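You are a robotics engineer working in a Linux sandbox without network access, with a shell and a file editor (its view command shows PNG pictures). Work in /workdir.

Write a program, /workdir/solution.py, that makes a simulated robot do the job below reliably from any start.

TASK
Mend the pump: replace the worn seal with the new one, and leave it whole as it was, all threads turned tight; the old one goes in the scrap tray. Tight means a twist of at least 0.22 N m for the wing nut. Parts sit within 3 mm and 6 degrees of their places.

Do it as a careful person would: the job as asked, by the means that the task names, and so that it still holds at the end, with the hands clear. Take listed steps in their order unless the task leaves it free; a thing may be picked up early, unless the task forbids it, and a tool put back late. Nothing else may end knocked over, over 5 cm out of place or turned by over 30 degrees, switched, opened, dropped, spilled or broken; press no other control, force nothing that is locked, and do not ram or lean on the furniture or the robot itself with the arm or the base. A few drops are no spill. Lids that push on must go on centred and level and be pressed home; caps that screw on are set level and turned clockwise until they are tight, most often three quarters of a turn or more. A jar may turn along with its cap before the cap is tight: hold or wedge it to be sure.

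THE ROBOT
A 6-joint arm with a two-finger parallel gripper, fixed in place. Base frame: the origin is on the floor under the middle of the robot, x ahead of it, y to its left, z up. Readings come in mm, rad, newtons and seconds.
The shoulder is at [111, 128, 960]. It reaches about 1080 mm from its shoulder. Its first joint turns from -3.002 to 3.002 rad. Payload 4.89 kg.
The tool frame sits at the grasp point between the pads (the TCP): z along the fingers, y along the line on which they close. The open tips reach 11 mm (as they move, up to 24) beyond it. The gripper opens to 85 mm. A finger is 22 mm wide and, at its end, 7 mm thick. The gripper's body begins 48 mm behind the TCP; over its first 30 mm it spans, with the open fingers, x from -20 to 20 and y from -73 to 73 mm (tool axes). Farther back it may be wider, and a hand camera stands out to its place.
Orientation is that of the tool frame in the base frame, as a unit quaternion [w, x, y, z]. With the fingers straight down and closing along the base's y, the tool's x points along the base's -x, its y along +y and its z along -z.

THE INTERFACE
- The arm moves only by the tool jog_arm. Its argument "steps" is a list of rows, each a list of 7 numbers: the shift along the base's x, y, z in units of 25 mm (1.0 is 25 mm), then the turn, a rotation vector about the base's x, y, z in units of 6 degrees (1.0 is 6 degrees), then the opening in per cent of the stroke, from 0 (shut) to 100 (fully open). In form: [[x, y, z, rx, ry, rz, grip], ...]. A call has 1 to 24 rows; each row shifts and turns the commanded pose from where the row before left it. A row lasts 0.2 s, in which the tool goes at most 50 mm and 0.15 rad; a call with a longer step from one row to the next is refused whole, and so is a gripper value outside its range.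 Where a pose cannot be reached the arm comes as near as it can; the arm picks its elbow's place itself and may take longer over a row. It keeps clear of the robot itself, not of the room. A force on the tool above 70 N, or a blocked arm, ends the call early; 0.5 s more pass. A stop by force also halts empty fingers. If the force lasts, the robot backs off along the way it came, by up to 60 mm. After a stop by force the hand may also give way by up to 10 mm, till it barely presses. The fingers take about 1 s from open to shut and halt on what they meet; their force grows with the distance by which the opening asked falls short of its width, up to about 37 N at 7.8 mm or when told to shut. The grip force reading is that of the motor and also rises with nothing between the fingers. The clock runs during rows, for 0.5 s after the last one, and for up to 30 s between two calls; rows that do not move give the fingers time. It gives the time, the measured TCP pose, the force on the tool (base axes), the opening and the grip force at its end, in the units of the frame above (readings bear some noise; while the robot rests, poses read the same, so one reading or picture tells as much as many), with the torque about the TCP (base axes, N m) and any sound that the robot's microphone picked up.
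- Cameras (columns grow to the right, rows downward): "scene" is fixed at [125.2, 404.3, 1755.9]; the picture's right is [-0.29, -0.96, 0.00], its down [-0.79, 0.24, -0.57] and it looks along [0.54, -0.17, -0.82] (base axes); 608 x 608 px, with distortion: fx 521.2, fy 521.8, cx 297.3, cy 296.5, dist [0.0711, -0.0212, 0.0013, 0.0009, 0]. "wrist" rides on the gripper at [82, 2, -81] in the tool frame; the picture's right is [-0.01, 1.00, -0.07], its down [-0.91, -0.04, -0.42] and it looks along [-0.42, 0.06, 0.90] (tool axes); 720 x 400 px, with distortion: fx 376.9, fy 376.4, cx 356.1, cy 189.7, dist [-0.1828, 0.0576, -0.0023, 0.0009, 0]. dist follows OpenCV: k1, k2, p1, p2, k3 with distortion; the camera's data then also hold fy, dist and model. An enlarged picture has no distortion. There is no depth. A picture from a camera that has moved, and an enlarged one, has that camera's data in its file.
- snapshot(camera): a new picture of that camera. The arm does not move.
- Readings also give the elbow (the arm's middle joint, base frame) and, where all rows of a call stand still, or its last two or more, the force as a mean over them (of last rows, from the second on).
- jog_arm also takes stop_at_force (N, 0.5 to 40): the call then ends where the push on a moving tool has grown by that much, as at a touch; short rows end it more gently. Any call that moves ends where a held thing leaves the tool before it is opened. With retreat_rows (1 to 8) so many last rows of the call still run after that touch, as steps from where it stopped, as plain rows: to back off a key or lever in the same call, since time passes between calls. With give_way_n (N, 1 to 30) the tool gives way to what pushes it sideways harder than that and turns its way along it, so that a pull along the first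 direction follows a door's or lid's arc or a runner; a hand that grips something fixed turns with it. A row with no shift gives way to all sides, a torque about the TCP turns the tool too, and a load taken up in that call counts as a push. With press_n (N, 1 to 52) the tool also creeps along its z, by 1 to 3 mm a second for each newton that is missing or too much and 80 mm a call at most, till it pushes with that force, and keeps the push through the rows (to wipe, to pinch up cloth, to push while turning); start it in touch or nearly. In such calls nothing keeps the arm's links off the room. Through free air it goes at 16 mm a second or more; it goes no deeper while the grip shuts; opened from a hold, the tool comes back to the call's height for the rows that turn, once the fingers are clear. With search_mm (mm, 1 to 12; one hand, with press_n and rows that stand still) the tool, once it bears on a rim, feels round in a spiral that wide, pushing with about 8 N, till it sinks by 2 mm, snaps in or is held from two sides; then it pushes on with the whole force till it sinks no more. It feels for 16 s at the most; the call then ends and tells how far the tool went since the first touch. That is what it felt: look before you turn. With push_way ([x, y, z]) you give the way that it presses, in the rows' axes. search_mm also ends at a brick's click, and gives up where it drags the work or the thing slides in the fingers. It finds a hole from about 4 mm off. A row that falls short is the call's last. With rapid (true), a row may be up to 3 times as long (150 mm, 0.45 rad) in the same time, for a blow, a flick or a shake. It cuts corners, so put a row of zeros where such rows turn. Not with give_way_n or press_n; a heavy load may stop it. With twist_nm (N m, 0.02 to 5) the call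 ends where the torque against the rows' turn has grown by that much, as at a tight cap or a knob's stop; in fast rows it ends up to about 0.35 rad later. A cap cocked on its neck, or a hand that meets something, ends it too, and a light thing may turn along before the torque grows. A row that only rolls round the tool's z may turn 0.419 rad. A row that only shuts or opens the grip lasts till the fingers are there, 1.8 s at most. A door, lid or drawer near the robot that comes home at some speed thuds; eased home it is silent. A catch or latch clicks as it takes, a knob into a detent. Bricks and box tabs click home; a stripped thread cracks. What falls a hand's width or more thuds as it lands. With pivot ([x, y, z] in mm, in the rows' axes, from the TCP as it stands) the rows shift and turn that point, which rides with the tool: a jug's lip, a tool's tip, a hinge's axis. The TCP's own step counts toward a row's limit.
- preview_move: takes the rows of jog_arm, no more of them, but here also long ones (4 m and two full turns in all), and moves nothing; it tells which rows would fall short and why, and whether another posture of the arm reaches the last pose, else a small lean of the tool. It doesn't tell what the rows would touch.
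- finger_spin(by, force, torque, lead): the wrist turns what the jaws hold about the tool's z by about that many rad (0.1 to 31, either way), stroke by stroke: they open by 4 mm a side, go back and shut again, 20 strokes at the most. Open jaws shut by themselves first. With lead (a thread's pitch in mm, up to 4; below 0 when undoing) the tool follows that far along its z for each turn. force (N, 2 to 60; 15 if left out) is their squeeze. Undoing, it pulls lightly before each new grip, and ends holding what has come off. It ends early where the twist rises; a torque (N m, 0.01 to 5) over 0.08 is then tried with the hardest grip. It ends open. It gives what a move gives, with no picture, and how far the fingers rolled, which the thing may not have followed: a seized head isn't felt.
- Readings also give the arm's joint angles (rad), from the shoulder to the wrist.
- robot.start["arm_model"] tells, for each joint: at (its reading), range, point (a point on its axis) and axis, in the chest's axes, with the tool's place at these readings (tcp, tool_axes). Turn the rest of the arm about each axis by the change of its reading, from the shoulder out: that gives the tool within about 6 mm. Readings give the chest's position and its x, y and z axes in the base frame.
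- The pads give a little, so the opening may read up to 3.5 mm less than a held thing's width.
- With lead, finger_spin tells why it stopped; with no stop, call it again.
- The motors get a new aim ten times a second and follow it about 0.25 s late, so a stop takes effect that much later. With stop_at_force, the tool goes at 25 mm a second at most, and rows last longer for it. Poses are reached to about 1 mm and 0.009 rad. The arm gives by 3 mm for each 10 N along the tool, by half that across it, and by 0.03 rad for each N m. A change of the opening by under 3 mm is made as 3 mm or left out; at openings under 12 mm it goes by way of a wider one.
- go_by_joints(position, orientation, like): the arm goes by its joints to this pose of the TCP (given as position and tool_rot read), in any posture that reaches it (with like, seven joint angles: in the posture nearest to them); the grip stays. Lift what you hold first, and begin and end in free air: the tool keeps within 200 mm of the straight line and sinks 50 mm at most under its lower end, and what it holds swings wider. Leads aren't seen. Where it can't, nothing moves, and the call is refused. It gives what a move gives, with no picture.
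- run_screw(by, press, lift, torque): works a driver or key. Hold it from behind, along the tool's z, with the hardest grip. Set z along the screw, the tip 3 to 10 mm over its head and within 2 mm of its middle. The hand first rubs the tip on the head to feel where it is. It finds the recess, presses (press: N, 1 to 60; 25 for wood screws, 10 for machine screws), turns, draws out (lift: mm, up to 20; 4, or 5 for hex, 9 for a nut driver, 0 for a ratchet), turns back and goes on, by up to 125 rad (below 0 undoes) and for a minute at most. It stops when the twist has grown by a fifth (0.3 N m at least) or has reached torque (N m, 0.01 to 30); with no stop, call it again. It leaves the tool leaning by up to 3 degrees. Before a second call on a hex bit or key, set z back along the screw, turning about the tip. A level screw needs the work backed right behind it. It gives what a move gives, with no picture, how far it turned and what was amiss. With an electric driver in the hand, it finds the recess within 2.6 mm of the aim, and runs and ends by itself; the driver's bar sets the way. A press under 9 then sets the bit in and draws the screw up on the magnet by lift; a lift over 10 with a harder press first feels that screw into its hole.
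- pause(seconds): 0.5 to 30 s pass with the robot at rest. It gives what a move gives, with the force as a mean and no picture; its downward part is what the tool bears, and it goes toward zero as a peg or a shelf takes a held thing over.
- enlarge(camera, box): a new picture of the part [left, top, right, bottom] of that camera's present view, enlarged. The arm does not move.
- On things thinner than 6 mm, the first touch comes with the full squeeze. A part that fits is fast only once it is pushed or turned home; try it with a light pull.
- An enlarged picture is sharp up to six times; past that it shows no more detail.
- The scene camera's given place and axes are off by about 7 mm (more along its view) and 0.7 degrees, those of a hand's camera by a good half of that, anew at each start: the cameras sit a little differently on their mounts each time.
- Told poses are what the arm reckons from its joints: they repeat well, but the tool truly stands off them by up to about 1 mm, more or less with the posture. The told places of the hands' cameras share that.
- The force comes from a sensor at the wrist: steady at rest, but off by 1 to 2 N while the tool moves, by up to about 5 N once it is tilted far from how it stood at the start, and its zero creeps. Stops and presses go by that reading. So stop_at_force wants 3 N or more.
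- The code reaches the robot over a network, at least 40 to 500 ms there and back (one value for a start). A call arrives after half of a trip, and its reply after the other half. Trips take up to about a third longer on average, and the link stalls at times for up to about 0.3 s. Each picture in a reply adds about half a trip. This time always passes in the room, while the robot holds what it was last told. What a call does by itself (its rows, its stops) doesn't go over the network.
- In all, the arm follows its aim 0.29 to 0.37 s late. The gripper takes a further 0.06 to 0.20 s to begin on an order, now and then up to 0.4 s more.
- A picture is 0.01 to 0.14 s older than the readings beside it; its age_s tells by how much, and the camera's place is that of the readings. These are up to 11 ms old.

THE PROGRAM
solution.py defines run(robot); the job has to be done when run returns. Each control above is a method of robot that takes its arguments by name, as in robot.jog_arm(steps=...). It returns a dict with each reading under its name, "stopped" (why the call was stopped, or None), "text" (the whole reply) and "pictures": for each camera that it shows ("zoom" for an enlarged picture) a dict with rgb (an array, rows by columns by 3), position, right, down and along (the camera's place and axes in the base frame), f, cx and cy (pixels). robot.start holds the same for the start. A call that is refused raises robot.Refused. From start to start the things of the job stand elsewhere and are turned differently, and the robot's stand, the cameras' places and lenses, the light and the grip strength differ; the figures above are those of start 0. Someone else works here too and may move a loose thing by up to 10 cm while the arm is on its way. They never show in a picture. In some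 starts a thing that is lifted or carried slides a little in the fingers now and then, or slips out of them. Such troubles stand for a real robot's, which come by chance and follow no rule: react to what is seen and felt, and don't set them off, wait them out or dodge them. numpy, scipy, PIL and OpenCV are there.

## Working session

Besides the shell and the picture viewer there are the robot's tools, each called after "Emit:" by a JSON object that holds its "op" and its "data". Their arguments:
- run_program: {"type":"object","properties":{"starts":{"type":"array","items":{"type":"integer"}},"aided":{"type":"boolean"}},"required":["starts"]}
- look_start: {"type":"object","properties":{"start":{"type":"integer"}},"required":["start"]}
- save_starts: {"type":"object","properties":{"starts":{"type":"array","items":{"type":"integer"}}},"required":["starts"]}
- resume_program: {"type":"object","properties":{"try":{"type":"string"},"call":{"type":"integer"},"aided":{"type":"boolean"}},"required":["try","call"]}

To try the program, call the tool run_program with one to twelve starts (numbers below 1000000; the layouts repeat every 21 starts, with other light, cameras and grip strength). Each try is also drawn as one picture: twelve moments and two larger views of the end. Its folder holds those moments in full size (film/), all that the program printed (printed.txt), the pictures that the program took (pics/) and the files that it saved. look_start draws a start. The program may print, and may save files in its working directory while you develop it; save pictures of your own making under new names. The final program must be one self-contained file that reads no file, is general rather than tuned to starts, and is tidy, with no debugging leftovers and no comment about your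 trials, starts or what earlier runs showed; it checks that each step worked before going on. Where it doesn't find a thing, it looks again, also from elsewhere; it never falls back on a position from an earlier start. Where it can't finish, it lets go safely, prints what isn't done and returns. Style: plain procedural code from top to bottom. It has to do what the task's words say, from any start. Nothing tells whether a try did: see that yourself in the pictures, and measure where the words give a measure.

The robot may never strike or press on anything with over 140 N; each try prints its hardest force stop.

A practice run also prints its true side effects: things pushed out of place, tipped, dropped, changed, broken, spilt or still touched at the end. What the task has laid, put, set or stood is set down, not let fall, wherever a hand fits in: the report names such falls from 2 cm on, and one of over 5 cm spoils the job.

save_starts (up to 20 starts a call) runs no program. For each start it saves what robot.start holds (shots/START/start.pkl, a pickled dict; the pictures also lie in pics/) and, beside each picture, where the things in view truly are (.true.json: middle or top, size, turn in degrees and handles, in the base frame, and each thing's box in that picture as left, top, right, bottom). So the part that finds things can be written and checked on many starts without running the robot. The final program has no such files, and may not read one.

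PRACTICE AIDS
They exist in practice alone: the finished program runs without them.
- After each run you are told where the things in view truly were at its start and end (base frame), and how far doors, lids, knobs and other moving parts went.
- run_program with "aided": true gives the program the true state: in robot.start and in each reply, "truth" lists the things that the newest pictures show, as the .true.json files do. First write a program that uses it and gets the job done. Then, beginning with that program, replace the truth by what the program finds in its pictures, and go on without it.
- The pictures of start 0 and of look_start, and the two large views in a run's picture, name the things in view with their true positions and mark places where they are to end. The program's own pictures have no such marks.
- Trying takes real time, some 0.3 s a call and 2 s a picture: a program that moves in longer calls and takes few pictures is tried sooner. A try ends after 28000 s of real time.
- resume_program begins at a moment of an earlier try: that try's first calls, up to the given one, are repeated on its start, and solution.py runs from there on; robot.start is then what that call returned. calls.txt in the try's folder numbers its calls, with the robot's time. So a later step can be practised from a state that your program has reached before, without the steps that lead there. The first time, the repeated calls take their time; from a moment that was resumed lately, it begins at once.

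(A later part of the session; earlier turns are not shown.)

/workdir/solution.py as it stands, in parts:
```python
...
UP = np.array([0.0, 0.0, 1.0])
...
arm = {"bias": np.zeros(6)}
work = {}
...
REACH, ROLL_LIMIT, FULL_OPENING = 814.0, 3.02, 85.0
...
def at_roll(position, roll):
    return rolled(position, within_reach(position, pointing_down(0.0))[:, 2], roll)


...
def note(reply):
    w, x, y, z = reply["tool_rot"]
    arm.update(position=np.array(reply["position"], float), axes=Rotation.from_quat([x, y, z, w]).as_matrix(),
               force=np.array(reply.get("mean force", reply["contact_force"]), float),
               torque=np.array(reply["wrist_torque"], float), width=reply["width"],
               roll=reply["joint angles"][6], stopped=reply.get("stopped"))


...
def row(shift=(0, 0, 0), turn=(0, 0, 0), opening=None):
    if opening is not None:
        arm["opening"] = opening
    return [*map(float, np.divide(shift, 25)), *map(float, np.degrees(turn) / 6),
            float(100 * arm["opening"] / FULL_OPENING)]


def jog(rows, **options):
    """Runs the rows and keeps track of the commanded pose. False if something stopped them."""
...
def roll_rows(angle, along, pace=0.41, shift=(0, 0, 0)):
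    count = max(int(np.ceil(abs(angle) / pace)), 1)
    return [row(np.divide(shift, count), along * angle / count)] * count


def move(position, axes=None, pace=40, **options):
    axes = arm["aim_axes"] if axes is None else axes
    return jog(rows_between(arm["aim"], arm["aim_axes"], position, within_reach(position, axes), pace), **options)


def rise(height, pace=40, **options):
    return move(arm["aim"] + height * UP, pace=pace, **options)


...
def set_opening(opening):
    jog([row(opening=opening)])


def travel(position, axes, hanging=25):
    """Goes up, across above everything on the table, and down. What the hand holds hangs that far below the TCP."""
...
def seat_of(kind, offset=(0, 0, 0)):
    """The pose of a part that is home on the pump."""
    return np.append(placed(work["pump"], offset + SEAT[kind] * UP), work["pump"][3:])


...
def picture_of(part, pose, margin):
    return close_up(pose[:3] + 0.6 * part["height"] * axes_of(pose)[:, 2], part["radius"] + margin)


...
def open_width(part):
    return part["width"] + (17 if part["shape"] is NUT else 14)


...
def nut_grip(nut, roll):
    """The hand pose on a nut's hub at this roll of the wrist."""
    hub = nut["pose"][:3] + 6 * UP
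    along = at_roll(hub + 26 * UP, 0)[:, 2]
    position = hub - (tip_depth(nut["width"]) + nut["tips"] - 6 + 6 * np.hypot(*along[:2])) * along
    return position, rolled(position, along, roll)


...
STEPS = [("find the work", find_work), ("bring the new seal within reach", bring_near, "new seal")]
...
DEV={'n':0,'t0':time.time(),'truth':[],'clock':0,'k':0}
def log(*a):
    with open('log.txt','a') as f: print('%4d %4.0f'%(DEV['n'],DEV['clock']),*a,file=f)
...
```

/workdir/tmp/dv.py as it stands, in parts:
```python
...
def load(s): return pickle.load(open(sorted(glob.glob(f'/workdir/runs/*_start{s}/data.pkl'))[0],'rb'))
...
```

```bash
cd /workdir && cat tmp/L; echo; cat tmp/R; echo; tmp/L 016_0 396 480 210
```

```text
#!/bin/bash
# usage: L run from to [width]
awk -v a=$2 -v b=$3 '$1>=a && $1<=b' /workdir/runs/${1/_/_start}/log.txt | sed -E 's/<<module>//; s/move<//; s/ +/ /g; s/\[ /[/g; s/, /,/g; s/stopped in row ([0-9]+): the force on the tool changed.*/STOP\1/; s/([a-z_]+<[a-z_]+)<[a-z_]+/\1/' | cut -c1-${4:-150}

#!/bin/bash
d=/workdir/runs/${1/_/_start}; printf "$d/ck%02d.pkl" $2 > /workdir/tmp/resume.txt; grep "CHECKPOINT $2 " $d/log.txt; sh /workdir/build.sh $3

 396 766 take_new_grip<fit_nut [595.2 352.7 953.5] ln 0.2 rl -3.02 F [0.0,-0.5,-0.1] T [0.08,-0.02,0.01] w 31.9 
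 397 767 set_opening<fit_nut [595.4 352.2 953.6] ln 0.1 rl -3.02 F [0.38,-1.6,0.01] T [0.02,-0.01,0.01] w 14.0 
 398 774 fit_nut<_run_code [594.9 352.1 953.4] ln 0.4 rl -0.75 F [0.2,-1.1,-0.3] T [0.04,0.0,-0.07] w 14.0 stopped in row 19: the torque grew by the amount asked; the commanded pose is now the measured one
 399 774 est 1.691932392306967 [([595.0,352.0,935.0],87.0,0,[924.0,946.0])] 924.5896237686909
 400 776 fit_nut<_run_code [594.9 352.1 953.4] ln 0.4 rl -0.72 F [0.02,-0.76,-0.27] T [0.09,-0.02,0.08] w 14.0 
 401 778 fit_nut<_run_code [594.9 352.1 953.4] ln 0.4 rl -0.68 F [-0.26,-0.38,0.06] T [0.06,-0.1,0.08] w 14.0 
 402 780 fit_nut<_run_code [594.9 352.1 953.4] ln 0.3 rl -0.64 F [0.03,-0.16,0.04] T [0.02,0.03,0.1] w 14.0 
 403 781 fit_nut<_run_code [594.9 352.1 953.4] ln 0.3 rl -0.60 F [-0.03,-0.31,-0.21] T [0.07,-0.01,0.09] w 14.0 
 404 783 fit_nut<_run_code [594.9 352.1 953.4] ln 0.3 rl -0.56 F [0.22,-0.32,-0.21] T [0.02,0.02,0.04] w 14.0 
 405 785 fit_nut<_run_code [594.9 352.1 953.4] ln 0.3 rl -0.52 F [-0.25,-0.15,-0.01] T [0.0,-0.09,0.06] w 14.0 
 406 787 fit_nut<_run_code [594.9 352.1 953.4] ln 0.4 rl -0.48 F [0.02,-0.49,-0.1] T [0.15,0.0,0.09] w 14.0 
 407 788 fit_nut<_run_code [594.9 352.1 953.4] ln 0.3 rl -0.44 F [-0.04,-0.02,0.01] T [0.06,-0.02,0.12] w 14.0 
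 408 790 fit_nut<_run_code [594.9 352.1 953.4] ln 0.4 rl -0.40 F [-0.11,-0.32,-0.13] T [0.12,-0.06,0.1] w 14.0 
 409 792 fit_nut<_run_code [594.9 352.1 953.4] ln 0.5 rl -0.36 F [-0.09,-0.55,-0.14] T [0.14,-0.07,0.12] w 14.0 
 410 794 fit_nut<_run_code [594.9 352.1 953.4] ln 0.3 rl -0.32 F [0.21,-0.59,-0.09] T [0.11,0.06,0.13] w 14.0 
 411 795 fit_nut<_run_code [594.9 352.1 953.4] ln 0.3 rl -0.28 F [0.1,-0.75,-0.3] T [0.07,-0.05,0.13] w 14.0 
 412 797 set_opening<fit_nut [594.9 352.1 953.4] ln 0.3 rl -0.28 F [0.08,-0.63,-0.38] T [0.11,0.0,0.0] w 31.9 
 413 798 rise<fit_nut [595.2 352.2 993.7] ln 0.3 rl -0.28 F [0.0,-0.3,-0.6] T [0.06,-0.01,0.0] w 31.9 
 414 798 end [([595.0,352.0,935.0],60.0,0,[924.0,946.0])]
 414 798 === CHECKPOINT 14 call 414 rt 222 fit and tighten nut 2
 415 801 travel<pick_up [474.7 552.6 1000.4] ln 0.5 rl -0.05 F [-0.4,-0.3,-0.8] T [0.07,-0.09,0.03] w 45.1 
 416 803 travel<pick_up [475.2 552.8 818.5] ln 0.1 rl -0.05 F [0.0,-0.2,-0.2] T [0.03,-0.03,0.02] w 45.1 
 417 803 SEE recognise<pick_up NUT [417] [475.54 552.91 741.93] [0. 0. -164.39] k 1.038 sup 0.52
 418 805 pick_up<fit_nut [476.1 553.2 792. ] ln 0.1 rl 0.46 F [-0.3,-0.4,-0.2] T [0.06,-0.04,0.0] w 31.9 
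 419 807 pick_up<fit_nut [475.7 553.1 767.9] ln 0.1 rl 0.46 F [0.2,-0.1,-0.5] T [0.03,0.02,0.02] w 31.9 
 420 807 SEE recognise<pick_up NUT [420] [475.87 552.48 741.93] [0. 0. -160.92] k 1.038 sup 0.60
 421 809 settle<pick_up [475.7 553.1 768. ] ln 0.1 rl 0.46 F [0.1,-0.5,-0.2] T [0.08,0.0,0.03] w 31.9 
 422 810 settle<pick_up [476.4 551.8 768. ] ln 0.1 rl 0.46 F [-0.2,-0.2,-0.3] T [0.03,-0.06,0.03] w 31.9 
 423 811 settle<pick_up [476.4 551.8 768. ] ln 0.1 rl 0.46 F [-0.1,-0.1,-0.1] T [0.01,-0.03,0.03] w 31.9 
 424 812 settle<pick_up [475.8 552.9 768.9] ln 0.3 rl 0.46 F [-0.6,-0.5,-0.1] T [0.09,-0.11,0.0] w 31.9 
 425 814 set_opening<close_on [475.6 553. 768.3] ln 0.4 rl 0.46 F [-0.21,-0.47,-0.32] T [0.11,-0.02,0.0] w 14.8 
 426 814 SEE look_in_hand<close_on NUT [426] [475.93 553.2 741.95] [-0.12 -0.32 -160.56] k 1.038 sup 0.53
 427 816 rise<pick_up [475.4 552.8 788.9] ln 0.4 rl 0.46 F [-0.3,-0.5,-1.2] T [0.09,-0.03,-0.01] w 14.8 
 428 818 travel<carry [476. 552.2 997.5] ln 0.4 rl 0.46 F [0.6,0.0,-0.6] T [0.03,0.06,0.01] w 0.0 heard: thud stopped in row 6: the held thing left the tool; the commanded pose is now the measured one
 429 823 travel<carry [556.8 452.8 1002.4] ln 0.5 rl -2.97 F [-0.5,-0.7,-0.5] T [0.11,-0.09,-0.01] w 0.0 
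 430 824 travel<carry [557.1 453.7 982.7] ln 0.5 rl -2.97 F [0.0,-0.5,-0.1] T [0.1,-0.02,0.0] w 0.0 
 432 826 settle<lower_over [557.1 454.2 962.2] ln 0.5 rl -2.98 F [-0.2,-0.7,0.0] T [0.12,-0.04,0.0] w 0.0 
 433 827 settle<lower_over [557.2 454. 962.4] ln 0.5 rl -2.98 F [0.1,-0.7,0.1] T [0.11,0.0,0.0] w 0.0 
 434 828 settle<lower_over [557.1 454. 962.4] ln 0.5 rl -2.98 F [-0.3,-0.6,0.2] T [0.09,-0.05,-0.01] w 0.0 
 435 829 settle<lower_over [557.1 454. 962.4] ln 0.5 rl -2.98 F [-0.2,-0.4,0.2] T [0.08,-0.03,0.0] w 0.0 
 436 831 lower_over<fit_nut [557.1 454.2 957.7] ln 0.5 rl -2.98 F [0.1,-0.6,0.9] T [0.12,-0.03,0.0] w 0.0 STOP6
 436 831 held [-0.19 -0.35 6.76 0. 0. 0. 0. ] entry 9.340305820638378
 437 836 fit_nut<_run_code [557.2 454.4 957.7] ln 0.9 rl 3.03 F [-0.8,-1.1,4.9] T [0.12,0.06,0.0] w 0.0 
 438 836 est 5.758623288769627 [] 924.5896237686909
 439 838 comes_off<fit_nut [557.2 454.5 961.9] ln 1.0 rl 3.03 F [-0.15,-0.32,-0.66] T [0.02,-0.03,0.01] w 0.0 
 439 838 comes off True
 440 839 fit_nut<_run_code [557.5 454.6 957.9] ln 1.1 rl 3.02 F [0.1,-0.7,0.0] T [0.11,0.01,0.0] w 0.0 
 441 844 take_new_grip<fit_nut [557.4 455. 983.4] ln 0.2 rl -3.02 F [-0.2,-0.3,-0.3] T [0.06,-0.05,0.0] w 31.9 
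 442 845 take_new_grip<fit_nut [557. 454.7 956.2] ln 0.2 rl -3.02 F [-0.4,-0.7,0.2] T [0.11,-0.08,0.02] w 31.9 
 443 850 fit_nut<_run_code [557.1 453.9 958. ] ln 0.1 rl 3.03 F [-1.3,-0.9,6.8] T [-0.01,-0.05,0.01] w 0.0 
 444 850 est 4.757629911286131 [] 924.5896237686909
 445 856 take_new_grip<fit_nut [556.7 454. 980.5] ln 0.1 rl -3.02 F [0.0,-0.6,-0.2] T [0.12,-0.01,-0.01] w 31.9 
 446 857 take_new_grip<fit_nut [556.5 453.9 954. ] ln 0.2 rl -3.02 F [0.1,-0.9,0.1] T [0.13,0.0,0.01] w 31.9 
 447 864 fit_nut<_run_code [556.9 453.7 953. ] ln 0.1 rl 3.02 F [0.0,-0.8,-0.1] T [0.11,-0.05,0.03] w 5.9 
 448 864 est 3.7574643483721957 [] 924.5896237686909
 449 869 take_new_grip<fit_nut [556.8 453.9 978. ] ln 0.2 rl -3.02 F [0.0,-0.6,-0.5] T [0.1,-0.03,0.0] w 31.9 
 450 871 take_new_grip<fit_nut [556.9 454.1 953.8] ln 0.2 rl -3.02 F [0.1,-0.7,-0.2] T [0.11,0.0,0.0] w 31.9 
 451 877 fit_nut<_run_code [557.6 454.1 952.9] ln 0.1 rl 3.02 F [0.8,-1.5,0.2] T [0.11,-0.04,0.04] w 5.9 
 452 877 est 2.7566365338026344 [] 924.5896237686909
 453 882 take_new_grip<fit_nut [557.2 454.3 977.4] ln 0.3 rl -3.02 F [-0.2,-0.9,-0.6] T [0.14,-0.03,0.01] w 31.9 
 454 884 take_new_grip<fit_nut [557.4 454.5 952.8] ln 0.3 rl -3.02 F [-0.2,-1.0,0.0] T [0.14,-0.06,0.01] w 31.9 
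 455 891 fit_nut<_run_code [557.4 454.1 951.9] ln 0.2 rl 3.02 F [0.7,-1.4,1.9] T [0.11,-0.05,0.02] w 5.9 
 456 891 est 1.7568020967165694 [] 924.5896237686909
 457 896 take_new_grip<fit_nut [557.1 454.2 976.8] ln 0.3 rl -3.02 F [-0.1,-0.5,-0.5] T [0.1,-0.01,0.0] w 31.9 
 458 898 take_new_grip<fit_nut [557.1 454.3 951.9] ln 0.4 rl -3.02 F [0.2,-0.5,0.3] T [0.08,0.0,0.01] w 31.9 
 459 900 set_opening<fit_nut [557.2 453.7 951.8] ln 0.1 rl -3.02 F [0.45,-1.77,0.18] T [0.09,-0.03,0.01] w 5.9 
 460 902 fit_nut<_run_code [557.4 453.7 951.8] ln 0.2 rl -2.64 F [0.0,-1.1,-0.3] T [0.14,-0.01,-0.01] w 5.9 stopped in row 5: the torque grew by the amount asked; the commanded pose is now the measured one
 461 902 est 1.694053752345667 [] 924.5896237686909
 462 904 fit_nut<_run_code [557.4 453.7 951.8] ln 0.2 rl -2.61 F [0.04,-0.87,0.03] T [0.09,-0.09,0.11] w 5.9 
 463 906 fit_nut<_run_code [557.4 453.7 951.8] ln 0.2 rl -2.56 F [-0.07,-0.73,-0.28] T [0.14,-0.03,0.07] w 5.9 
 464 907 fit_nut<_run_code [557.3 453.7 951.8] ln 0.2 rl -2.52 F [0.11,-0.93,-0.24] T [0.12,-0.02,0.09] w 5.9 
 465 909 fit_nut<_run_code [557.3 453.7 951.8] ln 0.2 rl -2.49 F [0.04,-0.61,-0.03] T [0.11,0.0,0.06] w 5.9 
 466 911 fit_nut<_run_code [557.3 453.6 951.8] ln 0.2 rl -2.45 F [-0.1,-0.73,-0.17] T [0.15,-0.07,0.06] w 5.9 
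 467 913 fit_nut<_run_code [557.2 453.6 951.8] ln 0.2 rl -2.41 F [-0.05,-0.82,-0.19] T [0.11,-0.05,0.05] w 5.9 
 468 914 fit_nut<_run_code [557.2 453.6 951.8] ln 0.2 rl -2.37 F [0.2,-0.88,-0.29] T [0.13,0.01,0.05] w 5.9 
 469 916 fit_nut<_run_code [557.2 453.6 951.8] ln 0.2 rl -2.33 F [0.13,-0.8,-0.21] T [0.07,0.01,0.02] w 5.9 
 470 918 fit_nut<_run_code [557.2 453.6 951.8] ln 0.2 rl -2.28 F [0.21,-0.9,-0.22] T [0.13,0.02,0.01] w 5.9 
 471 920 fit_nut<_run_code [557.1 453.6 951.8] ln 0.2 rl -2.24 F [0.25,-0.71,-0.17] T [0.06,0.05,0.01] w 5.9 
 472 922 fit_nut<_run_code [557.1 453.6 951.8] ln 0.2 rl -2.20 F [-0.12,-1.01,-0.23] T [0.13,-0.08,0.01] w 5.9 
 473 923 fit_nut<_run_code [557.1 453.6 951.8] ln 0.1 rl -2.16 F [-0.2,-0.71,-0.12] T [0.15,-0.01,0.03] w 5.6 
 474 925 set_opening<fit_nut [557. 453.7 951.8] ln 0.2 rl -2.16 F [-0.22,-0.69,-0.22] T [0.09,-0.06,-0.01] w 31.9 
 475 926 rise<fit_nut [557.2 453.9 991.9] ln 0.1 rl -2.16 F [-0.3,-0.6,-0.6] T [0.09,-0.05,0.02] w 31.9 
 476 926 end []
 476 926 === CHECKPOINT 15 call 476 rt 334 fit and tighten nut 1
 477 928 travel<pick_up [557.1 454. 1000.2] ln 0.2 rl -2.16 F [-0.4,-0.6,-0.4] T [0.12,-0.07,-0.02] w 44.8 
 478 932 travel<pick_up [455.9 473.4 1000.6] ln 0.1 rl 0.13 F [0.7,-0.6,-0.3] T [0.09,0.09,0.0] w 44.8 
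 479 934 travel<pick_up [455. 473.7 817.5] ln 0.3 rl 0.13 F [0.0,-1.1,0.3] T [0.18,-0.01,0.01] w 44.8 
 480 934 SEE recognise<pick_up NUT [480] [456.23 473.62 741.93] [0. 0. -180.] k 1.038 sup 0.50
```

```bash
cd /workdir && ls runs/016_start0 | head -30; cat runs/016_start0/printed.txt | tail -20; tmp/L 016_0 480 560 190; grep -n "^ *428\|^ *427" runs/016_start0/calls.txt | cut -c1-600
```

```text
calls.txt
ck14.pkl
ck15.pkl
ck16.pkl
film
film.png
log.txt
pics
printed.txt
sees.pkl
solution.py
v
ALL DONE
 480 934 SEE recognise<pick_up NUT [480] [456.23 473.62 741.93] [0. 0. -180.] k 1.038 sup 0.50
 481 937 pick_up<fit_nut [456.3 473.9 792. ] ln 0.3 rl 0.65 F [0.0,-1.1,-0.1] T [0.16,0.0,0.01] w 31.9 
 482 939 pick_up<fit_nut [456.3 473.9 768.1] ln 0.3 rl 0.65 F [-0.2,-0.8,0.0] T [0.11,-0.03,0.01] w 31.9 
 483 939 SEE recognise<pick_up NUT [483] [456.83 473.18 741.93] [0. 0. -176.64] k 1.038 sup 0.55
 484 940 settle<pick_up [457.3 473.9 768.2] ln 0.3 rl 0.65 F [-0.3,-0.7,0.5] T [0.13,-0.06,0.01] w 31.9 
 485 941 settle<pick_up [457. 472.8 768.5] ln 0.4 rl 0.65 F [0.0,-0.8,-0.2] T [0.13,-0.02,0.0] w 31.9 
 486 943 set_opening<close_on [456.9 472.9 768.4] ln 0.4 rl 0.65 F [-0.05,-0.74,-0.16] T [0.12,0.03,0.01] w 14.8 
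 487 943 SEE look_in_hand<close_on NUT [487] [456.61 473.21 741.94] [0.38 -0.3 -172.35] k 1.038 sup 0.66
 488 945 rise<pick_up [456.8 472.9 788.1] ln 0.4 rl 0.65 F [-0.2,-0.8,-1.1] T [0.12,-0.04,0.01] w 14.8 
 489 947 travel<carry [456.3 473.4 1002. ] ln 0.4 rl 0.65 F [-0.1,-0.9,-0.5] T [0.12,-0.04,0.0] w 14.8 
 490 953 travel<carry [663.1 437.3 1002.3] ln 0.3 rl -2.98 F [-0.8,-0.5,-0.2] T [0.09,-0.13,-0.01] w 14.8 
 491 954 travel<carry [663.2 437.2 982.3] ln 0.3 rl -2.98 F [0.1,-1.1,-0.7] T [0.16,0.0,-0.01] w 14.8 
 492 954 SEE look_in_hand<fit_nut NUT [492] [663.08 437.32 955.85] [-0.13 0.22 23.52] k 1.038 sup 0.68
 494 956 settle<lower_over [664. 437. 962.2] ln 0.3 rl -2.98 F [-0.2,-0.9,-0.2] T [0.13,-0.04,0.0] w 14.8 
 495 958 settle<lower_over [664. 437. 962.2] ln 0.3 rl -2.98 F [0.2,-0.8,-0.4] T [0.12,0.01,0.01] w 14.8 
 496 959 settle<lower_over [664.1 436.9 962.1] ln 0.7 rl -2.98 F [0.2,-0.9,-0.2] T [0.12,0.01,0.01] w 14.8 
 497 960 settle<lower_over [663.8 435.7 962.4] ln 0.7 rl -2.98 F [0.2,-0.5,0.0] T [0.08,0.0,0.01] w 14.8 
 498 962 lower_over<fit_nut [663.5 435.5 956.9] ln 0.7 rl -2.99 F [-0.1,-0.8,0.3] T [0.04,-0.1,0.02] w 14.8 STOP6
 498 962 held [-0.34 -0.54 5.86 0. -0.01 0. 0. ] entry 9.340305820638378
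 499 967 fit_nut<_run_code [663.9 435.9 956. ] ln 0.6 rl 3.02 F [0.0,-0.3,-0.2] T [0.05,-0.03,0.03] w 14.0 
 500 967 est 4.859681539622898 [([664.0,436.0,940.0],-126.0,0,[929.0,951.0])] 924.5896237686909
 501 969 comes_off<fit_nut [663.9 435.9 956.1] ln 0.6 rl 3.02 F [0.1,-0.68,-9.63] T [0.08,-0.04,0.02] w 14.0 
 501 969 comes off False
 502 970 fit_nut<_run_code [663.9 435.9 956. ] ln 0.6 rl 3.02 F [-1.1,-1.6,-2.5] T [0.08,0.02,0.02] w 14.0 
 503 975 take_new_grip<fit_nut [663.9 436. 980. ] ln 0.3 rl -3.02 F [0.4,-1.0,-1.1] T [0.14,0.04,-0.01] w 31.9 
 504 976 take_new_grip<fit_nut [664.2 436.2 956.9] ln 0.3 rl -3.02 F [0.1,-0.8,-0.4] T [0.13,-0.01,0.01] w 31.9 
 505 981 fit_nut<_run_code [664.1 436.3 955.5] ln 0.1 rl 3.02 F [0.4,-1.4,2.2] T [0.11,-0.01,0.04] w 14.0 
 506 981 est 3.8600126654507676 [([664.0,436.0,939.0],-125.0,0,[928.0,950.0])] 924.5896237686909
 507 986 take_new_grip<fit_nut [663.7 436.2 979.5] ln 0.3 rl -3.02 F [-0.2,-1.0,-0.8] T [0.15,-0.03,0.01] w 31.9 
 508 988 take_new_grip<fit_nut [663.9 436.4 954.8] ln 0.3 rl -3.02 F [0.3,-0.7,0.1] T [0.11,0.03,0.02] w 31.9 
 509 993 fit_nut<_run_code [664.1 436. 953.8] ln 0.1 rl 3.02 F [0.2,-0.9,2.4] T [0.11,-0.02,0.06] w 14.0 
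 510 993 est 2.8601782283647026 [([664.0,436.0,938.0],-125.0,0,[927.0,949.0])] 924.5896237686909
 511 998 take_new_grip<fit_nut [663.6 436.2 978.3] ln 0.2 rl -3.02 F [0.2,-0.9,-0.7] T [0.14,0.01,0.0] w 31.9 
 512 1000 take_new_grip<fit_nut [663.6 436.4 953.4] ln 0.2 rl -3.01 F [0.1,-0.6,0.0] T [0.1,0.0,0.0] w 31.9 
 513 1005 fit_nut<_run_code [663.6 435.8 952.2] ln 0.1 rl 3.01 F [-1.2,-4.2,2.7] T [0.16,0.02,0.05] w 14.0 
 514 1005 est 1.8611716058481989 [([664.0,436.0,937.0],-125.0,0,[926.0,947.0])] 924.5896237686909
 515 1011 take_new_grip<fit_nut [663.6 436.4 976.6] ln 0.3 rl -3.02 F [0.2,-1.0,-0.5] T [0.16,0.02,-0.01] w 31.9 
 516 1012 take_new_grip<fit_nut [664.4 436.7 952.7] ln 0.1 rl -3.02 F [0.6,-0.5,0.0] T [0.07,0.06,0.0] w 31.9 
 517 1017 fit_nut<_run_code [664.1 435.9 950.7] ln 0.4 rl 3.02 F [0.3,-1.1,-0.5] T [0.13,-0.04,0.03] w 14.0 
 518 1017 est 0.8613371687621338 [([664.0,436.0,936.0],-125.0,0,[925.0,946.0])] 924.5896237686909
 519 1022 take_new_grip<fit_nut [664. 436.1 975.2] ln 0.2 rl -3.02 F [0.2,-0.6,-0.3] T [0.1,0.02,-0.02] w 31.9 
 520 1024 take_new_grip<fit_nut [664.2 436.3 951.4] ln 0.2 rl -3.02 F [0.0,-0.5,-0.1] T [0.08,-0.01,0.02] w 31.9 
 521 1026 set_opening<fit_nut [664.3 436. 951.4] ln 0.3 rl -3.02 F [0.08,-1.44,-0.15] T [0.07,-0.02,0.02] w 14.0 
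 522 1032 fit_nut<_run_code [664.2 435.6 951. ] ln 0.2 rl -1.33 F [-0.1,-1.5,-0.9] T [0.16,-0.01,-0.06] w 14.0 stopped in row 14: the torque grew by the amount asked; the commanded pose is n
 523 1032 est 0.5818669700865939 [([664.0,436.0,935.0],125.0,0,[924.0,946.0])] 924.5896237686909
 524 1034 fit_nut<_run_code [664.1 435.6 951. ] ln 0.3 rl -1.30 F [-0.01,-0.99,-0.55] T [0.14,0.0,0.07] w 14.0 
 525 1036 fit_nut<_run_code [664.1 435.6 951. ] ln 0.2 rl -1.26 F [0.11,-0.93,-0.44] T [0.14,0.0,0.07] w 14.0 
 526 1038 fit_nut<_run_code [664.1 435.6 951. ] ln 0.3 rl -1.22 F [-0.01,-0.72,-0.63] T [0.05,-0.06,0.05] w 14.0 
 527 1039 fit_nut<_run_code [664.1 435.6 951. ] ln 0.3 rl -1.18 F [0.07,-1.02,-0.34] T [0.16,0.02,0.07] w 14.0 
 528 1041 fit_nut<_run_code [664.1 435.6 951. ] ln 0.3 rl -1.14 F [0.13,-1.04,-0.44] T [0.1,0.0,0.07] w 14.0 
 529 1043 fit_nut<_run_code [664.1 435.6 951. ] ln 0.3 rl -1.10 F [0.11,-0.9,-0.37] T [0.12,0.02,0.05] w 14.0 
 530 1045 fit_nut<_run_code [664.1 435.6 951. ] ln 0.3 rl -1.06 F [0.02,-0.78,-0.38] T [0.17,-0.01,0.07] w 14.0 
 531 1046 fit_nut<_run_code [664.1 435.6 951. ] ln 0.3 rl -1.02 F [0.28,-0.74,-0.25] T [0.13,0.06,0.05] w 14.0 
 532 1048 fit_nut<_run_code [664.1 435.6 951. ] ln 0.2 rl -0.98 F [0.07,-0.78,-0.38] T [0.07,-0.01,0.02] w 14.0 
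 533 1050 fit_nut<_run_code [664. 435.6 951. ] ln 0.2 rl -0.94 F [0.0,-0.77,-0.34] T [0.09,0.03,0.04] w 14.0 
 534 1052 fit_nut<_run_code [664. 435.6 951. ] ln 0.2 rl -0.90 F [-0.04,-0.98,-0.25] T [0.14,-0.03,0.06] w 14.0 
 535 1053 fit_nut<_run_code [664. 435.6 951. ] ln 0.2 rl -0.86 F [0.11,-0.72,-0.13] T [0.14,0.07,0.06] w 14.0 
 536 1055 set_opening<fit_nut [664. 435.6 951. ] ln 0.2 rl -0.86 F [0.04,-0.56,-0.38] T [0.11,0.0,0.0] w 31.9 
 537 1056 rise<fit_nut [663.5 435.6 990.9] ln 0.3 rl -0.86 F [-0.3,-0.9,-0.7] T [0.13,-0.03,-0.01] w 31.9 
 538 1056 end [([664.0,436.0,935.0],97.0,0,[924.0,946.0])]
 538 1056 === CHECKPOINT 16 call 538 rt 488 end
427:427 815.5 s jog_arm
428:428 817.6 s jog_arm
```

View /workdir/runs/016_start0/film.png

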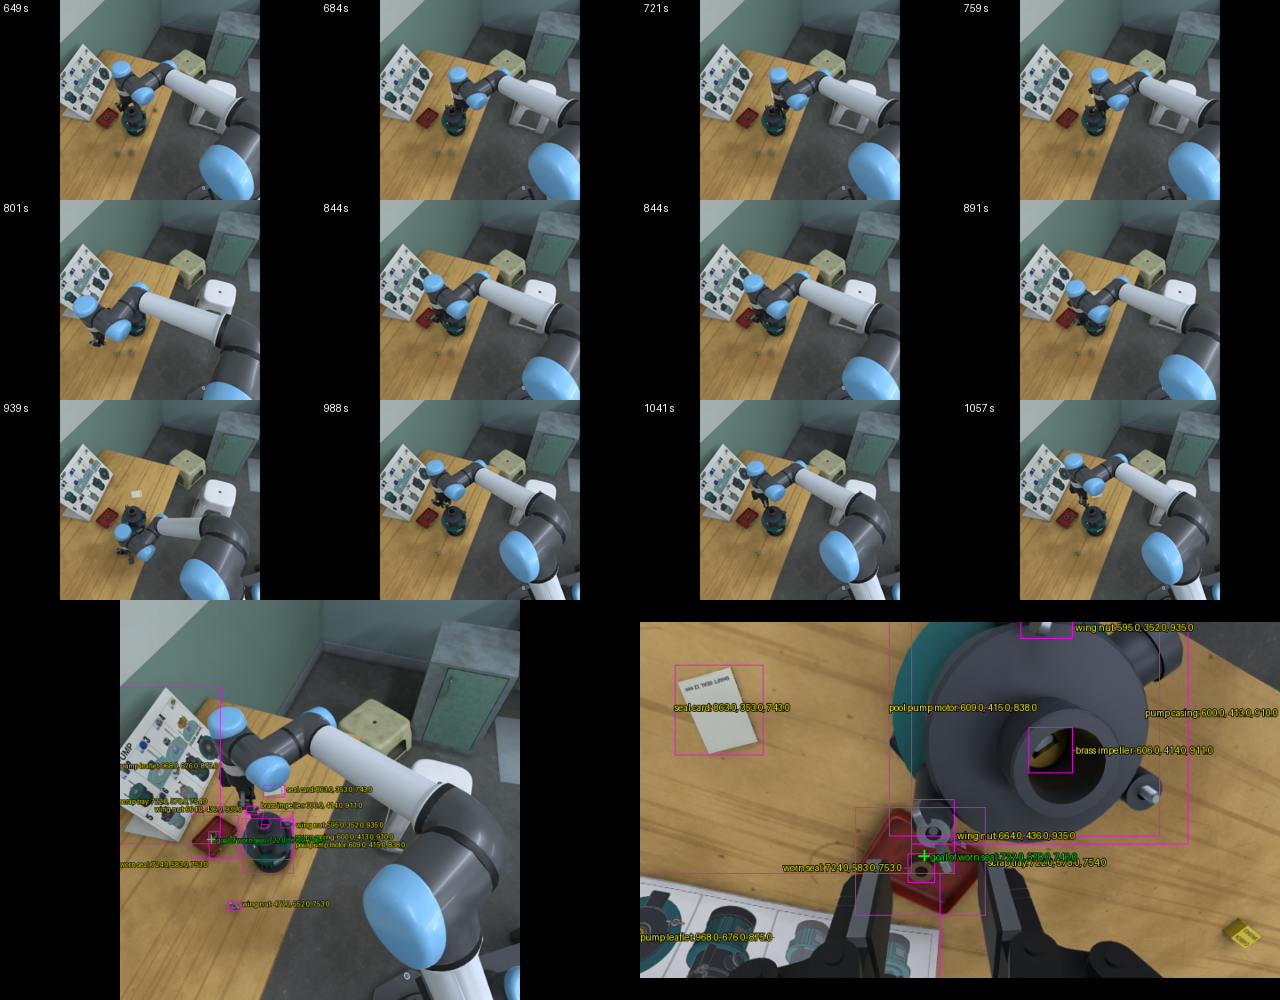

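```bash
cd /workdir && cat tmp/dv.py; cat tmp/see.py; python3 - <<'E'
import pickle
for n in (420,426,431,480,538):
    try:
        d=pickle.load(open('runs/016_start0/v/%03d.pkl'%n,'rb'))
        print(n,[t for t in d[5] if 'nut' in t['name']])
    except Exception as e: print(n,e)
E
```

```text
import pickle, json, glob, os, sys, time
for _f in sorted(glob.glob('/workdir/src/[a-y]_*.py')): exec(compile(open(_f).read(),_f,'exec'))
np.set_printoptions(precision=2,suppress=True,linewidth=200)
def quat(q): return Rotation.from_quat([q[1],q[2],q[3],q[0]]).as_matrix()
def V(r,p): return make_view(p,np.array(r['position']),quat(r['tool_rot']),r['width'])
def load(s): return pickle.load(open(sorted(glob.glob(f'/workdir/runs/*_start{s}/data.pkl'))[0],'rb'))
def true_pump(tr):
    mo=[t for t in tr if 'motor' in t['name']][0]; k=mo['size'][2]/185; y=np.radians(mo['yaw']+90)
    c=np.array(mo['centre'])-3.6*k*heading(y)
    n=[t['centre'] for t in tr if t['name']=='wing nut']
    if len(n)==3 and np.hypot(*(np.mean(n,0)-c)[:2])<2: c=(c+3*np.mean(n,0))/4
    return np.array([c[0],c[1],mo['foot_top_z'][0],0,0,y,k])
def draw(view,shape,pose,im=None,z=2,col=(0,0,255)):
    if im is None: im=cv2.resize(view['rgb'][...,::-1],None,fx=z,fy=z,interpolation=cv2.INTER_CUBIC).copy()
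    e=visible_edges(view,shape,pose)
    for u in project(view,placed(pose,e[:,:3])): cv2.circle(im,tuple(int(x) for x in np.round(((u+0.5)*z-0.5)*8)),9,col,-1,cv2.LINE_AA,3)
    return im
def crop(view,im,X,h,z=2,size=None):
    u=(project(view,np.array(X))+0.5)*z; h=int(h*pixels_per_mm(view,X)*z)
    c=cv2.getRectSubPix(im,(2*h,2*h),(float(u[0]),float(u[1])))
    return cv2.resize(c,(size,size),interpolation=cv2.INTER_AREA if size<2*h else cv2.INTER_CUBIC) if size else c
def mont(ims,cols,out='/workdir/tmp/m.png'):
    h=max(i.shape[0] for i in ims); w=max(i.shape[1] for i in ims); M=np.zeros((-(-len(ims)//cols)*h,cols*w,3),np.uint8)
    for k,i in enumerate(ims): M[k//cols*h:k//cols*h+i.shape[0],k%cols*w:k%cols*w+i.shape[1]]=i
    cv2.imwrite(out,M)
def fileview(path):
    j=json.load(open(path[:-4]+'.json')); j['rgb']=cv2.imread(path)[...,::-1].copy(); return j
def devcal(s):
    D=load(s); vs=[V(*x) for x in D['cal']]; t=true_pump(D['start']['truth']); arm['bias']=np.zeros(6); sh=WHOLE_PUMP
    A=[];b=[]
    for v in vs:
        q=search([v],sh,[t],12,1)[0]; X=placed(q,[0,0,200]); d=unit(X-v['eye']); M=np.eye(3)-np.outer(d,d)
        A.append(np.hstack([M,-M@v['axes'].T])); b.append(M@(X-placed(t,[0,0,200])))
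    x=np.linalg.lstsq(np.vstack(A+[np.diag([.01,.01,.02,.2,.2,.2])]),np.concatenate(b+[np.zeros(6)]),rcond=None)[0]
    p=t.copy(); p[:3]+=x[:3]; arm['bias'][:3]=x[3:]
    p=fit(vs,sh,p,[1,1,3,0,0,0,0.01],2,[1,1,1,.001,.001,.001])
    p=fit(vs,sh,p,[5,5,5,0,0,0,0.05],0.8,[4,4,4,.008,.008,.008])
    dz=t[2]+150*t[6]-p[2]-150*p[6]; p[2]+=dz; arm['bias'][:3]+=vs[0]['axes']@(-dz*vs[0]['hand'][1][:,2])
    p=fit(vs,sh,p,[5,5,0,0,0,0,0],0.8,[4,4,4,.008,.008,.008])
    return p,vs
def runview(run,n):
    d=glob.glob(f'/workdir/runs/{run}')[0]
    pic,P,R,w,b,tr=pickle.load(open(f'{d}/v/{n:03d}.pkl','rb')); L=sorted(int(f[:-4]) for f in os.listdir(f'{d}/v')); pic['rgb']=cv2.imread(sorted(glob.glob(f'{d}/pics/*.png'),key=lambda f:(int(os.path.basename(f).split('_')[0]),f))[L.index(n)-len(L)])[...,::-1].copy()
    arm['bias']=b; v=make_view(pic,P,R,w); v['truth']=tr; v['n']=n; return v
def sees(run):
    out=[]; f=open(glob.glob(f'/workdir/runs/{run}')[0]+'/sees.pkl','rb')
    while True:
        try: out.append(pickle.load(f))
        except EOFError: return out
def label(im,t): cv2.putText(im,t,(4,14),0,0.45,(0,255,255),1,cv2.LINE_AA); return im
exec(open('/workdir/tmp/dv.py').read())
# usage: see.py cols size run:n,n,... ; size 0 = whole picture
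ims=[]; size=int(sys.argv[2])
for a in sys.argv[3:]:
    run,ns=a.split(':'); run=run.replace('_','_start'); S=sees(run)
    for n in map(int,ns.split(',')):
        v=runview(run,n); s=[x for x in S if x[0]==n]; im=v['rgb'][...,::-1].copy()
        for x in s[-1:]: im=draw(v,x[2],x[3],im,z=1)
        if size>0:
            u=project(v,placed(s[-1][3],s[-1][2]['edges'][:,:3].mean(0)))[0] if s else 360
            u=int(np.clip(u-200,0,im.shape[1]-400)); im=cv2.resize(im[:,u:u+400],(size,size),interpolation=cv2.INTER_AREA)
        elif size<0: im=cv2.resize(im,(-size,-size*5//9),interpolation=cv2.INTER_AREA)
        ims.append(label(im,f'{run} {n} '+('%.2f'%s[-1][4] if s else '')))
mont(ims,int(sys.argv[1]))
420 [{'name': 'wing nut', 'centre': [456.0, 473.0, 753.0], 'size': [35.0, 15.0, 22.0], 'yaw': 7.0, 'tilt': 0, 'foot_top_z': [742.0, 764.0]}, {'name': 'wing nut', 'centre': [475.0, 553.0, 753.0], 'size': [35.0, 15.0, 22.0], 'yaw': -158.0, 'tilt': 0, 'foot_top_z': [742.0, 764.0]}, {'name': 'wing nut', 'centre': [595.0, 352.0, 935.0], 'size': [35.0, 15.0, 22.0], 'yaw': 60.0, 'tilt': 0, 'foot_top_z': [924.0, 946.0]}]
426 [{'name': 'wing nut', 'centre': [456.0, 473.0, 753.0], 'size': [35.0, 15.0, 22.0], 'yaw': 7.0, 'tilt': 0, 'foot_top_z': [742.0, 764.0]}, {'name': 'wing nut', 'centre': [475.0, 553.0, 753.0], 'size': [35.0, 15.0, 22.0], 'yaw': -158.0, 'tilt': 0, 'foot_top_z': [742.0, 764.0]}, {'name': 'wing nut', 'centre': [595.0, 352.0, 935.0], 'size': [35.0, 15.0, 22.0], 'yaw': 60.0, 'tilt': 0, 'foot_top_z': [924.0, 946.0]}]
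431 [{'name': 'wing nut', 'centre': [456.0, 473.0, 753.0], 'size': [35.0, 15.0, 22.0], 'yaw': 7.0, 'tilt': 0, 'foot_top_z': [742.0, 764.0]}, {'name': 'wing nut', 'centre': [477.0, 552.0, 753.0], 'size': [35.0, 15.0, 22.0], 'yaw': -132.0, 'tilt': 0, 'foot_top_z': [742.0, 764.0]}, {'name': 'wing nut', 'centre': [595.0, 352.0, 935.0], 'size': [35.0, 15.0, 22.0], 'yaw': 60.0, 'tilt': 0, 'foot_top_z': [924.0, 946.0]}]
480 [{'name': 'wing nut', 'centre': [456.0, 473.0, 753.0], 'size': [35.0, 15.0, 22.0], 'yaw': 7.0, 'tilt': 0, 'foot_top_z': [742.0, 764.0]}, {'name': 'wing nut', 'centre': [477.0, 552.0, 753.0], 'size': [35.0, 15.0, 22.0], 'yaw': -132.0, 'tilt': 0, 'foot_top_z': [742.0, 764.0]}, {'name': 'wing nut', 'centre': [595.0, 352.0, 935.0], 'size': [35.0, 15.0, 22.0], 'yaw': 60.0, 'tilt': 0, 'foot_top_z': [924.0, 946.0]}]
538 [{'name': 'wing nut', 'centre': [664.0, 436.0, 935.0], 'size': [35.0, 15.0, 22.0], 'yaw': 97.0, 'tilt': 0, 'foot_top_z': [924.0, 946.0]}, {'name': 'wing nut', 'centre': [477.0, 552.0, 753.0], 'size': [35.0, 15.0, 22.0], 'yaw': -132.0, 'tilt': 0, 'foot_top_z': [742.0, 764.0]}, {'name': 'wing nut', 'centre': [595.0, 352.0, 935.0], 'size': [35.0, 15.0, 22.0], 'yaw': 61.0, 'tilt': 0, 'foot_top_z': [924.0, 946.0]}]
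```

```bash
cd /workdir && cat build.sh; cat > tmp/x_torque.py <<'E'

def torque_test(name):
    nut=work['parts'][name]
    nut['pose']=seat_of('nut',nut['stud'])
    p,a=nut_grip(nut,-ROLL_LIMIT); arm['opening']=open_width(nut)
    travel(p+40*UP,at_roll(p+40*UP,-ROLL_LIMIT)); move(p,a,pace=12); set_opening(0)
    for i in range(50):
        jog(roll_rows(0.12, arm["aim_axes"][:, 2], 0.06) + [row()] * 2)
        if arm['torque'][2]>1.3: break
    for i in range(4): note(arm['robot'].pause(seconds=0.5))
    set_opening(open_width(nut)); rise(40)
    picture_of(nut, nut['pose'], 7)
    log('end',[(t['centre'],t['yaw'],t['tilt'],t['foot_top_z']) for t in DEV['truth'] if t['name'] in ('wing nut','pool pump motor')])
STEPS.append(('test',torque_test,'nut 1'))
E
tmp/R 016_0 16; cat tmp/x_torque.py >> solution.py
```

```text
cd /workdir; cat src/[a-y]_*.py src/z_dev.py $@ > solution.py; python3 -c "import ast;ast.parse(open('solution.py').read())"; python3 -m pyflakes solution.py 2>/dev/null | grep -v redefinition
 538 1056 === CHECKPOINT 16 call 538 rt 488 end
```

Emit:
{"op": "resume_program", "data": {"try": "016_start0", "call": 538, "aided": true}}

```text
start 0: the program ran to its end; ended at 1165 s after 62 calls; force stops 0; side effects: none; picture: runs/017_start0/film.png
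truly, at the start (base frame, mm): pool pump motor middle [609.0, 415.0, 838.0], turned -69.0 degrees; new seal middle [874.0, 371.0, 752.0], turned 120.0 degrees; brass impeller middle [605.0, 414.0, 911.0], turned -69.0 degrees; pump casing middle [600.0, 412.0, 910.0], turned -69.0 degrees; wing nut middle [664.0, 436.0, 935.0], turned -69.0 degrees; wing nut middle [557.0, 454.0, 936.0], turned 61.0 degrees; wing nut middle [595.0, 352.0, 935.0], turned -69.0 degrees; tray top [722.0, 578.0, 746.0], turned -50.0 degrees
truly, at the end (base frame, mm): pool pump motor middle [606.0, 416.0, 838.0], turned -72.0 degrees; brass impeller middle [603.0, 415.0, 911.0], turned -72.0 degrees; pump casing middle [597.0, 413.0, 910.0], turned -72.0 degrees; wing nut middle [452.0, 475.0, 753.0], turned 8.0 degrees; wing nut middle [506.0, 451.0, 749.0], turned 150.0 degrees; wing nut middle [590.0, 353.0, 935.0], turned 73.0 degrees; worn seal middle [724.0, 583.0, 753.0], turned -60.0 degrees; tray top [722.0, 578.0, 746.0], turned -50.0 degrees; scrap tray middle [722.0, 578.0, 754.0], turned -50.0 degrees; seal card middle [863.0, 353.0, 743.0], turned -6.0 degrees; pump leaflet middle [968.0, 676.0, 875.0], turned -29.0 degrees
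ALL DONE
```

```bash
cd /workdir && tmp/L 017_0 538 620 170 | sed -E 's/torque_test<_run_code//; s/ln [0-9.]+ //'
```

```text
 538 0 restored /workdir/runs/016_start0/ck16.pkl
 539 1058 travel<torque_test [658.5 443.3 1010.8] rl 0.51 F [0.4,-1.1,-0.6] T [0.15,0.04,-0.01] w 31.9 
 540 1064 travel<torque_test [663.7 435.8 1001. ] rl -3.02 F [0.0,-0.7,-0.5] T [0.11,-0.01,0.01] w 31.9 
 541 1065 travel<torque_test [664.1 436. 991.2] rl -3.01 F [0.0,-1.2,-0.6] T [0.17,-0.01,0.01] w 31.9 
 542 1067 torque_test [664. 436.3 951.4] rl -3.01 F [-0.3,-0.8,-0.4] T [0.12,-0.07,-0.01] w 31.9 
 543 1069 set_opening<torque_test [665.3 432.5 951.1] rl -3.01 F [0.97,-6.41,-0.43] T [-0.03,-0.07,0.03] w 5.9 
 544 1070  [665.8 432.1 951.1] rl -2.90 F [1.65,-9.64,-0.39] T [-0.09,-0.12,0.07] w 5.9 
 545 1072  [665.5 431.8 951.2] rl -2.78 F [3.39,-11.0,-0.43] T [-0.12,-0.12,0.06] w 5.9 
 546 1074  [665.8 431.7 951.2] rl -2.66 F [3.03,-12.42,-0.48] T [-0.16,-0.07,0.15] w 5.9 
 547 1076  [665.7 431.5 951.2] rl -2.54 F [2.51,-12.14,-0.14] T [-0.15,-0.08,0.1] w 5.9 
 548 1077  [665.3 431.3 951.2] rl -2.42 F [2.7,-12.06,-0.08] T [-0.19,-0.16,0.04] w 5.9 
 549 1079  [665.1 431.8 951.1] rl -2.30 F [0.47,-12.27,0.41] T [-0.08,-0.05,0.02] w 5.9 
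 550 1081  [664.6 431.6 951.2] rl -2.18 F [-0.12,-12.25,0.83] T [-0.12,0.01,0.12] w 5.9 
 551 1083  [664.2 431.5 951.2] rl -2.06 F [-0.57,-11.82,0.3] T [-0.13,-0.02,0.09] w 5.9 
 552 1084  [663.7 431.7 951.1] rl -1.94 F [-3.64,-13.26,0.74] T [-0.13,0.07,0.06] w 5.9 
 553 1086  [663.2 431.8 951.1] rl -1.81 F [-2.64,-11.28,0.78] T [-0.05,0.07,0.03] w 5.9 
 554 1088  [663. 432.1 951.1] rl -1.70 F [-4.81,-10.57,0.97] T [-0.11,0.13,0.07] w 5.6 
 555 1090  [662.6 432.3 951.1] rl -1.58 F [-5.12,-10.84,1.38] T [-0.04,0.06,0.08] w 5.9 
 556 1091  [662.1 432.6 951. ] rl -1.46 F [-7.32,-10.22,1.85] T [-0.11,0.11,0.06] w 5.9 
 557 1093  [661.9 432.9 951. ] rl -1.34 F [-7.49,-10.24,1.72] T [-0.1,0.18,0.03] w 5.9 
 558 1095  [661.6 433.1 951.1] rl -1.22 F [-6.84,-10.51,1.55] T [0.02,0.21,-0.01] w 5.9 
 559 1097  [661.6 433.3 951.1] rl -1.10 F [-8.91,-8.77,1.54] T [0.0,0.15,0.06] w 5.9 
 560 1098  [661.5 433.8 951.1] rl -0.97 F [-8.41,-7.43,1.24] T [0.11,0.18,0.05] w 5.9 
 561 1100  [661.6 434.2 951. ] rl -0.85 F [-8.11,-7.04,1.13] T [0.09,0.21,0.01] w 5.9 
 562 1102  [661.8 434.7 951.1] rl -0.73 F [-6.78,-4.5,1.0] T [0.1,0.19,-0.02] w 5.9 
 563 1104  [662. 434.9 951.1] rl -0.61 F [-7.08,-4.65,1.22] T [0.17,0.18,0.06] w 5.9 
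 564 1105  [662.2 435.1 951.1] rl -0.49 F [-6.62,-4.82,0.96] T [0.06,0.17,0.05] w 5.9 
 565 1107  [662.5 435.3 951. ] rl -0.37 F [-4.54,-2.44,0.23] T [0.13,0.18,0.04] w 5.9 
 566 1109  [662.9 435.4 951. ] rl -0.25 F [-3.15,-2.46,0.22] T [0.15,0.1,0.0] w 5.9 
 567 1111  [663.3 435.4 951.2] rl -0.13 F [-3.09,-2.75,0.43] T [0.23,0.05,0.03] w 5.9 
 568 1112  [663.6 435.2 951.2] rl -0.01 F [-1.06,-3.51,0.02] T [0.14,0.07,0.08] w 5.9 
 569 1114  [664.4 435.3 951.2] rl 0.11 F [-0.46,-3.89,-0.29] T [0.18,0.01,0.05] w 5.9 
 570 1116  [664.7 435. 951.2] rl 0.23 F [-0.51,-4.02,-0.17] T [0.07,0.05,0.05] w 5.9 
 571 1118  [664.5 434.6 951.1] rl 0.35 F [1.28,-5.06,-0.12] T [0.12,-0.02,0.02] w 5.9 
 572 1120  [664.5 434.4 951.1] rl 0.47 F [1.0,-4.68,-0.58] T [0.1,-0.09,0.1] w 5.9 
 573 1121  [664.8 434.1 951.1] rl 0.59 F [0.21,-7.35,-0.29] T [0.11,-0.05,0.08] w 5.9 
 574 1123  [664.8 433.5 951.1] rl 0.71 F [-0.18,-7.91,-0.04] T [0.08,0.02,0.07] w 5.9 
 575 1125  [664.6 433.1 951.1] rl 0.83 F [-0.62,-7.71,-0.42] T [0.07,-0.04,0.03] w 5.9 
 576 1127  [664.2 432.8 950.9] rl 0.95 F [-2.02,-10.02,-0.12] T [-0.04,-0.01,0.1] w 5.9 
 577 1128  [663.8 432.7 950.8] rl 1.07 F [-1.54,-9.3,0.36] T [-0.03,0.0,0.08] w 5.9 
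 578 1130  [663.6 433. 951. ] rl 1.19 F [-3.65,-8.9,0.29] T [-0.03,0.07,0.06] w 5.9 
 579 1132  [663.1 432.9 951. ] rl 1.31 F [-4.6,-9.0,1.02] T [-0.02,0.13,0.02] w 5.9 
 580 1134  [662.8 432.9 951. ] rl 1.44 F [-4.69,-8.1,0.84] T [-0.08,0.05,0.02] w 5.6 
 581 1135  [662.6 432.8 951. ] rl 1.55 F [-6.71,-8.73,1.41] T [0.01,0.13,0.1] w 5.9 
 582 1137  [662.3 433.2 951. ] rl 1.68 F [-6.67,-8.01,0.87] T [0.05,0.05,0.04] w 5.9 
 583 1139  [662. 433.7 950.9] rl 1.79 F [-5.95,-7.82,0.53] T [0.01,0.15,0.03] w 5.9 
 584 1141  [661.9 434.1 950.9] rl 1.92 F [-9.33,-7.5,0.95] T [0.08,0.22,0.01] w 5.9 
 585 1142  [661.7 434.2 951.1] rl 2.04 F [-8.76,-7.57,0.93] T [0.08,0.26,0.07] w 5.9 
 586 1144  [661.7 434.6 951.1] rl 2.15 F [-7.79,-4.78,0.28] T [0.12,0.25,0.06] w 5.9 
 587 1146  [661.6 435.1 951.1] rl 2.28 F [-7.34,-4.41,0.64] T [0.06,0.19,0.01] w 5.9 
 588 1148  [661.8 435.4 951.1] rl 2.40 F [-7.17,-4.57,0.5] T [0.16,0.2,0.0] w 5.9 
 589 1150  [662. 435.6 951.1] rl 2.52 F [-5.94,-2.44,0.68] T [0.22,0.15,0.03] w 5.9 
 590 1151  [662.4 435.8 951. ] rl 2.64 F [-6.2,-2.37,0.34] T [0.23,0.18,0.06] w 5.9 
 591 1153  [662.7 435.9 951. ] rl 2.76 F [-5.96,-2.31,0.17] T [0.11,0.12,0.04] w 5.9 
 592 1155  [663. 436. 951.] rl 2.88 F [-2.55,-0.85,-0.27] T [0.23,0.14,0.02] w 5.9 
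 593 1156  [663.3 436.1 951. ] rl 3.00 F [-2.83,0.07,-0.15] T [0.31,0.08,0.04] w 5.9 
 594 1158  [663.3 436.1 951. ] rl 3.00 F [-2.78,0.08,-0.06] T [0.24,0.1,0.02] w 5.9 
 595 1159  [663.3 436. 951. ] rl 3.00 F [-2.85,0.06,-0.06] T [0.27,0.05,0.03] w 5.9 
 596 1160  [663.3 436. 951. ] rl 3.00 F [-2.86,0.08,-0.05] T [0.24,0.11,0.0] w 5.9 
 597 1162  [663.3 436. 951. ] rl 3.00 F [-2.83,0.0,-0.02] T [0.22,0.03,0.01] w 5.9 
 598 1163 set_opening<torque_test [664.3 435.6 950.8] rl 3.00 F [-0.61,-0.98,-0.47] T [0.21,-0.06,0.01] w 31.9 
 599 1164 rise<torque_test [664.5 435.7 991.5] rl 3.00 F [-0.3,-0.3,-1.1] T [0.05,-0.07,-0.02] w 31.9 
 600 1164 end [([606.0,416.0,838.0],-72.0,0,[742.0,934.0]),([452.0,475.0,753.0],8.0,0,[742.0,764.0]),([506.0,451.0,749.0],150.0,90,[737.0,762.0]),([590.0,353.0,935.0],73.
 600 1164 === CHECKPOINT 17 call 600 rt 524 end
```

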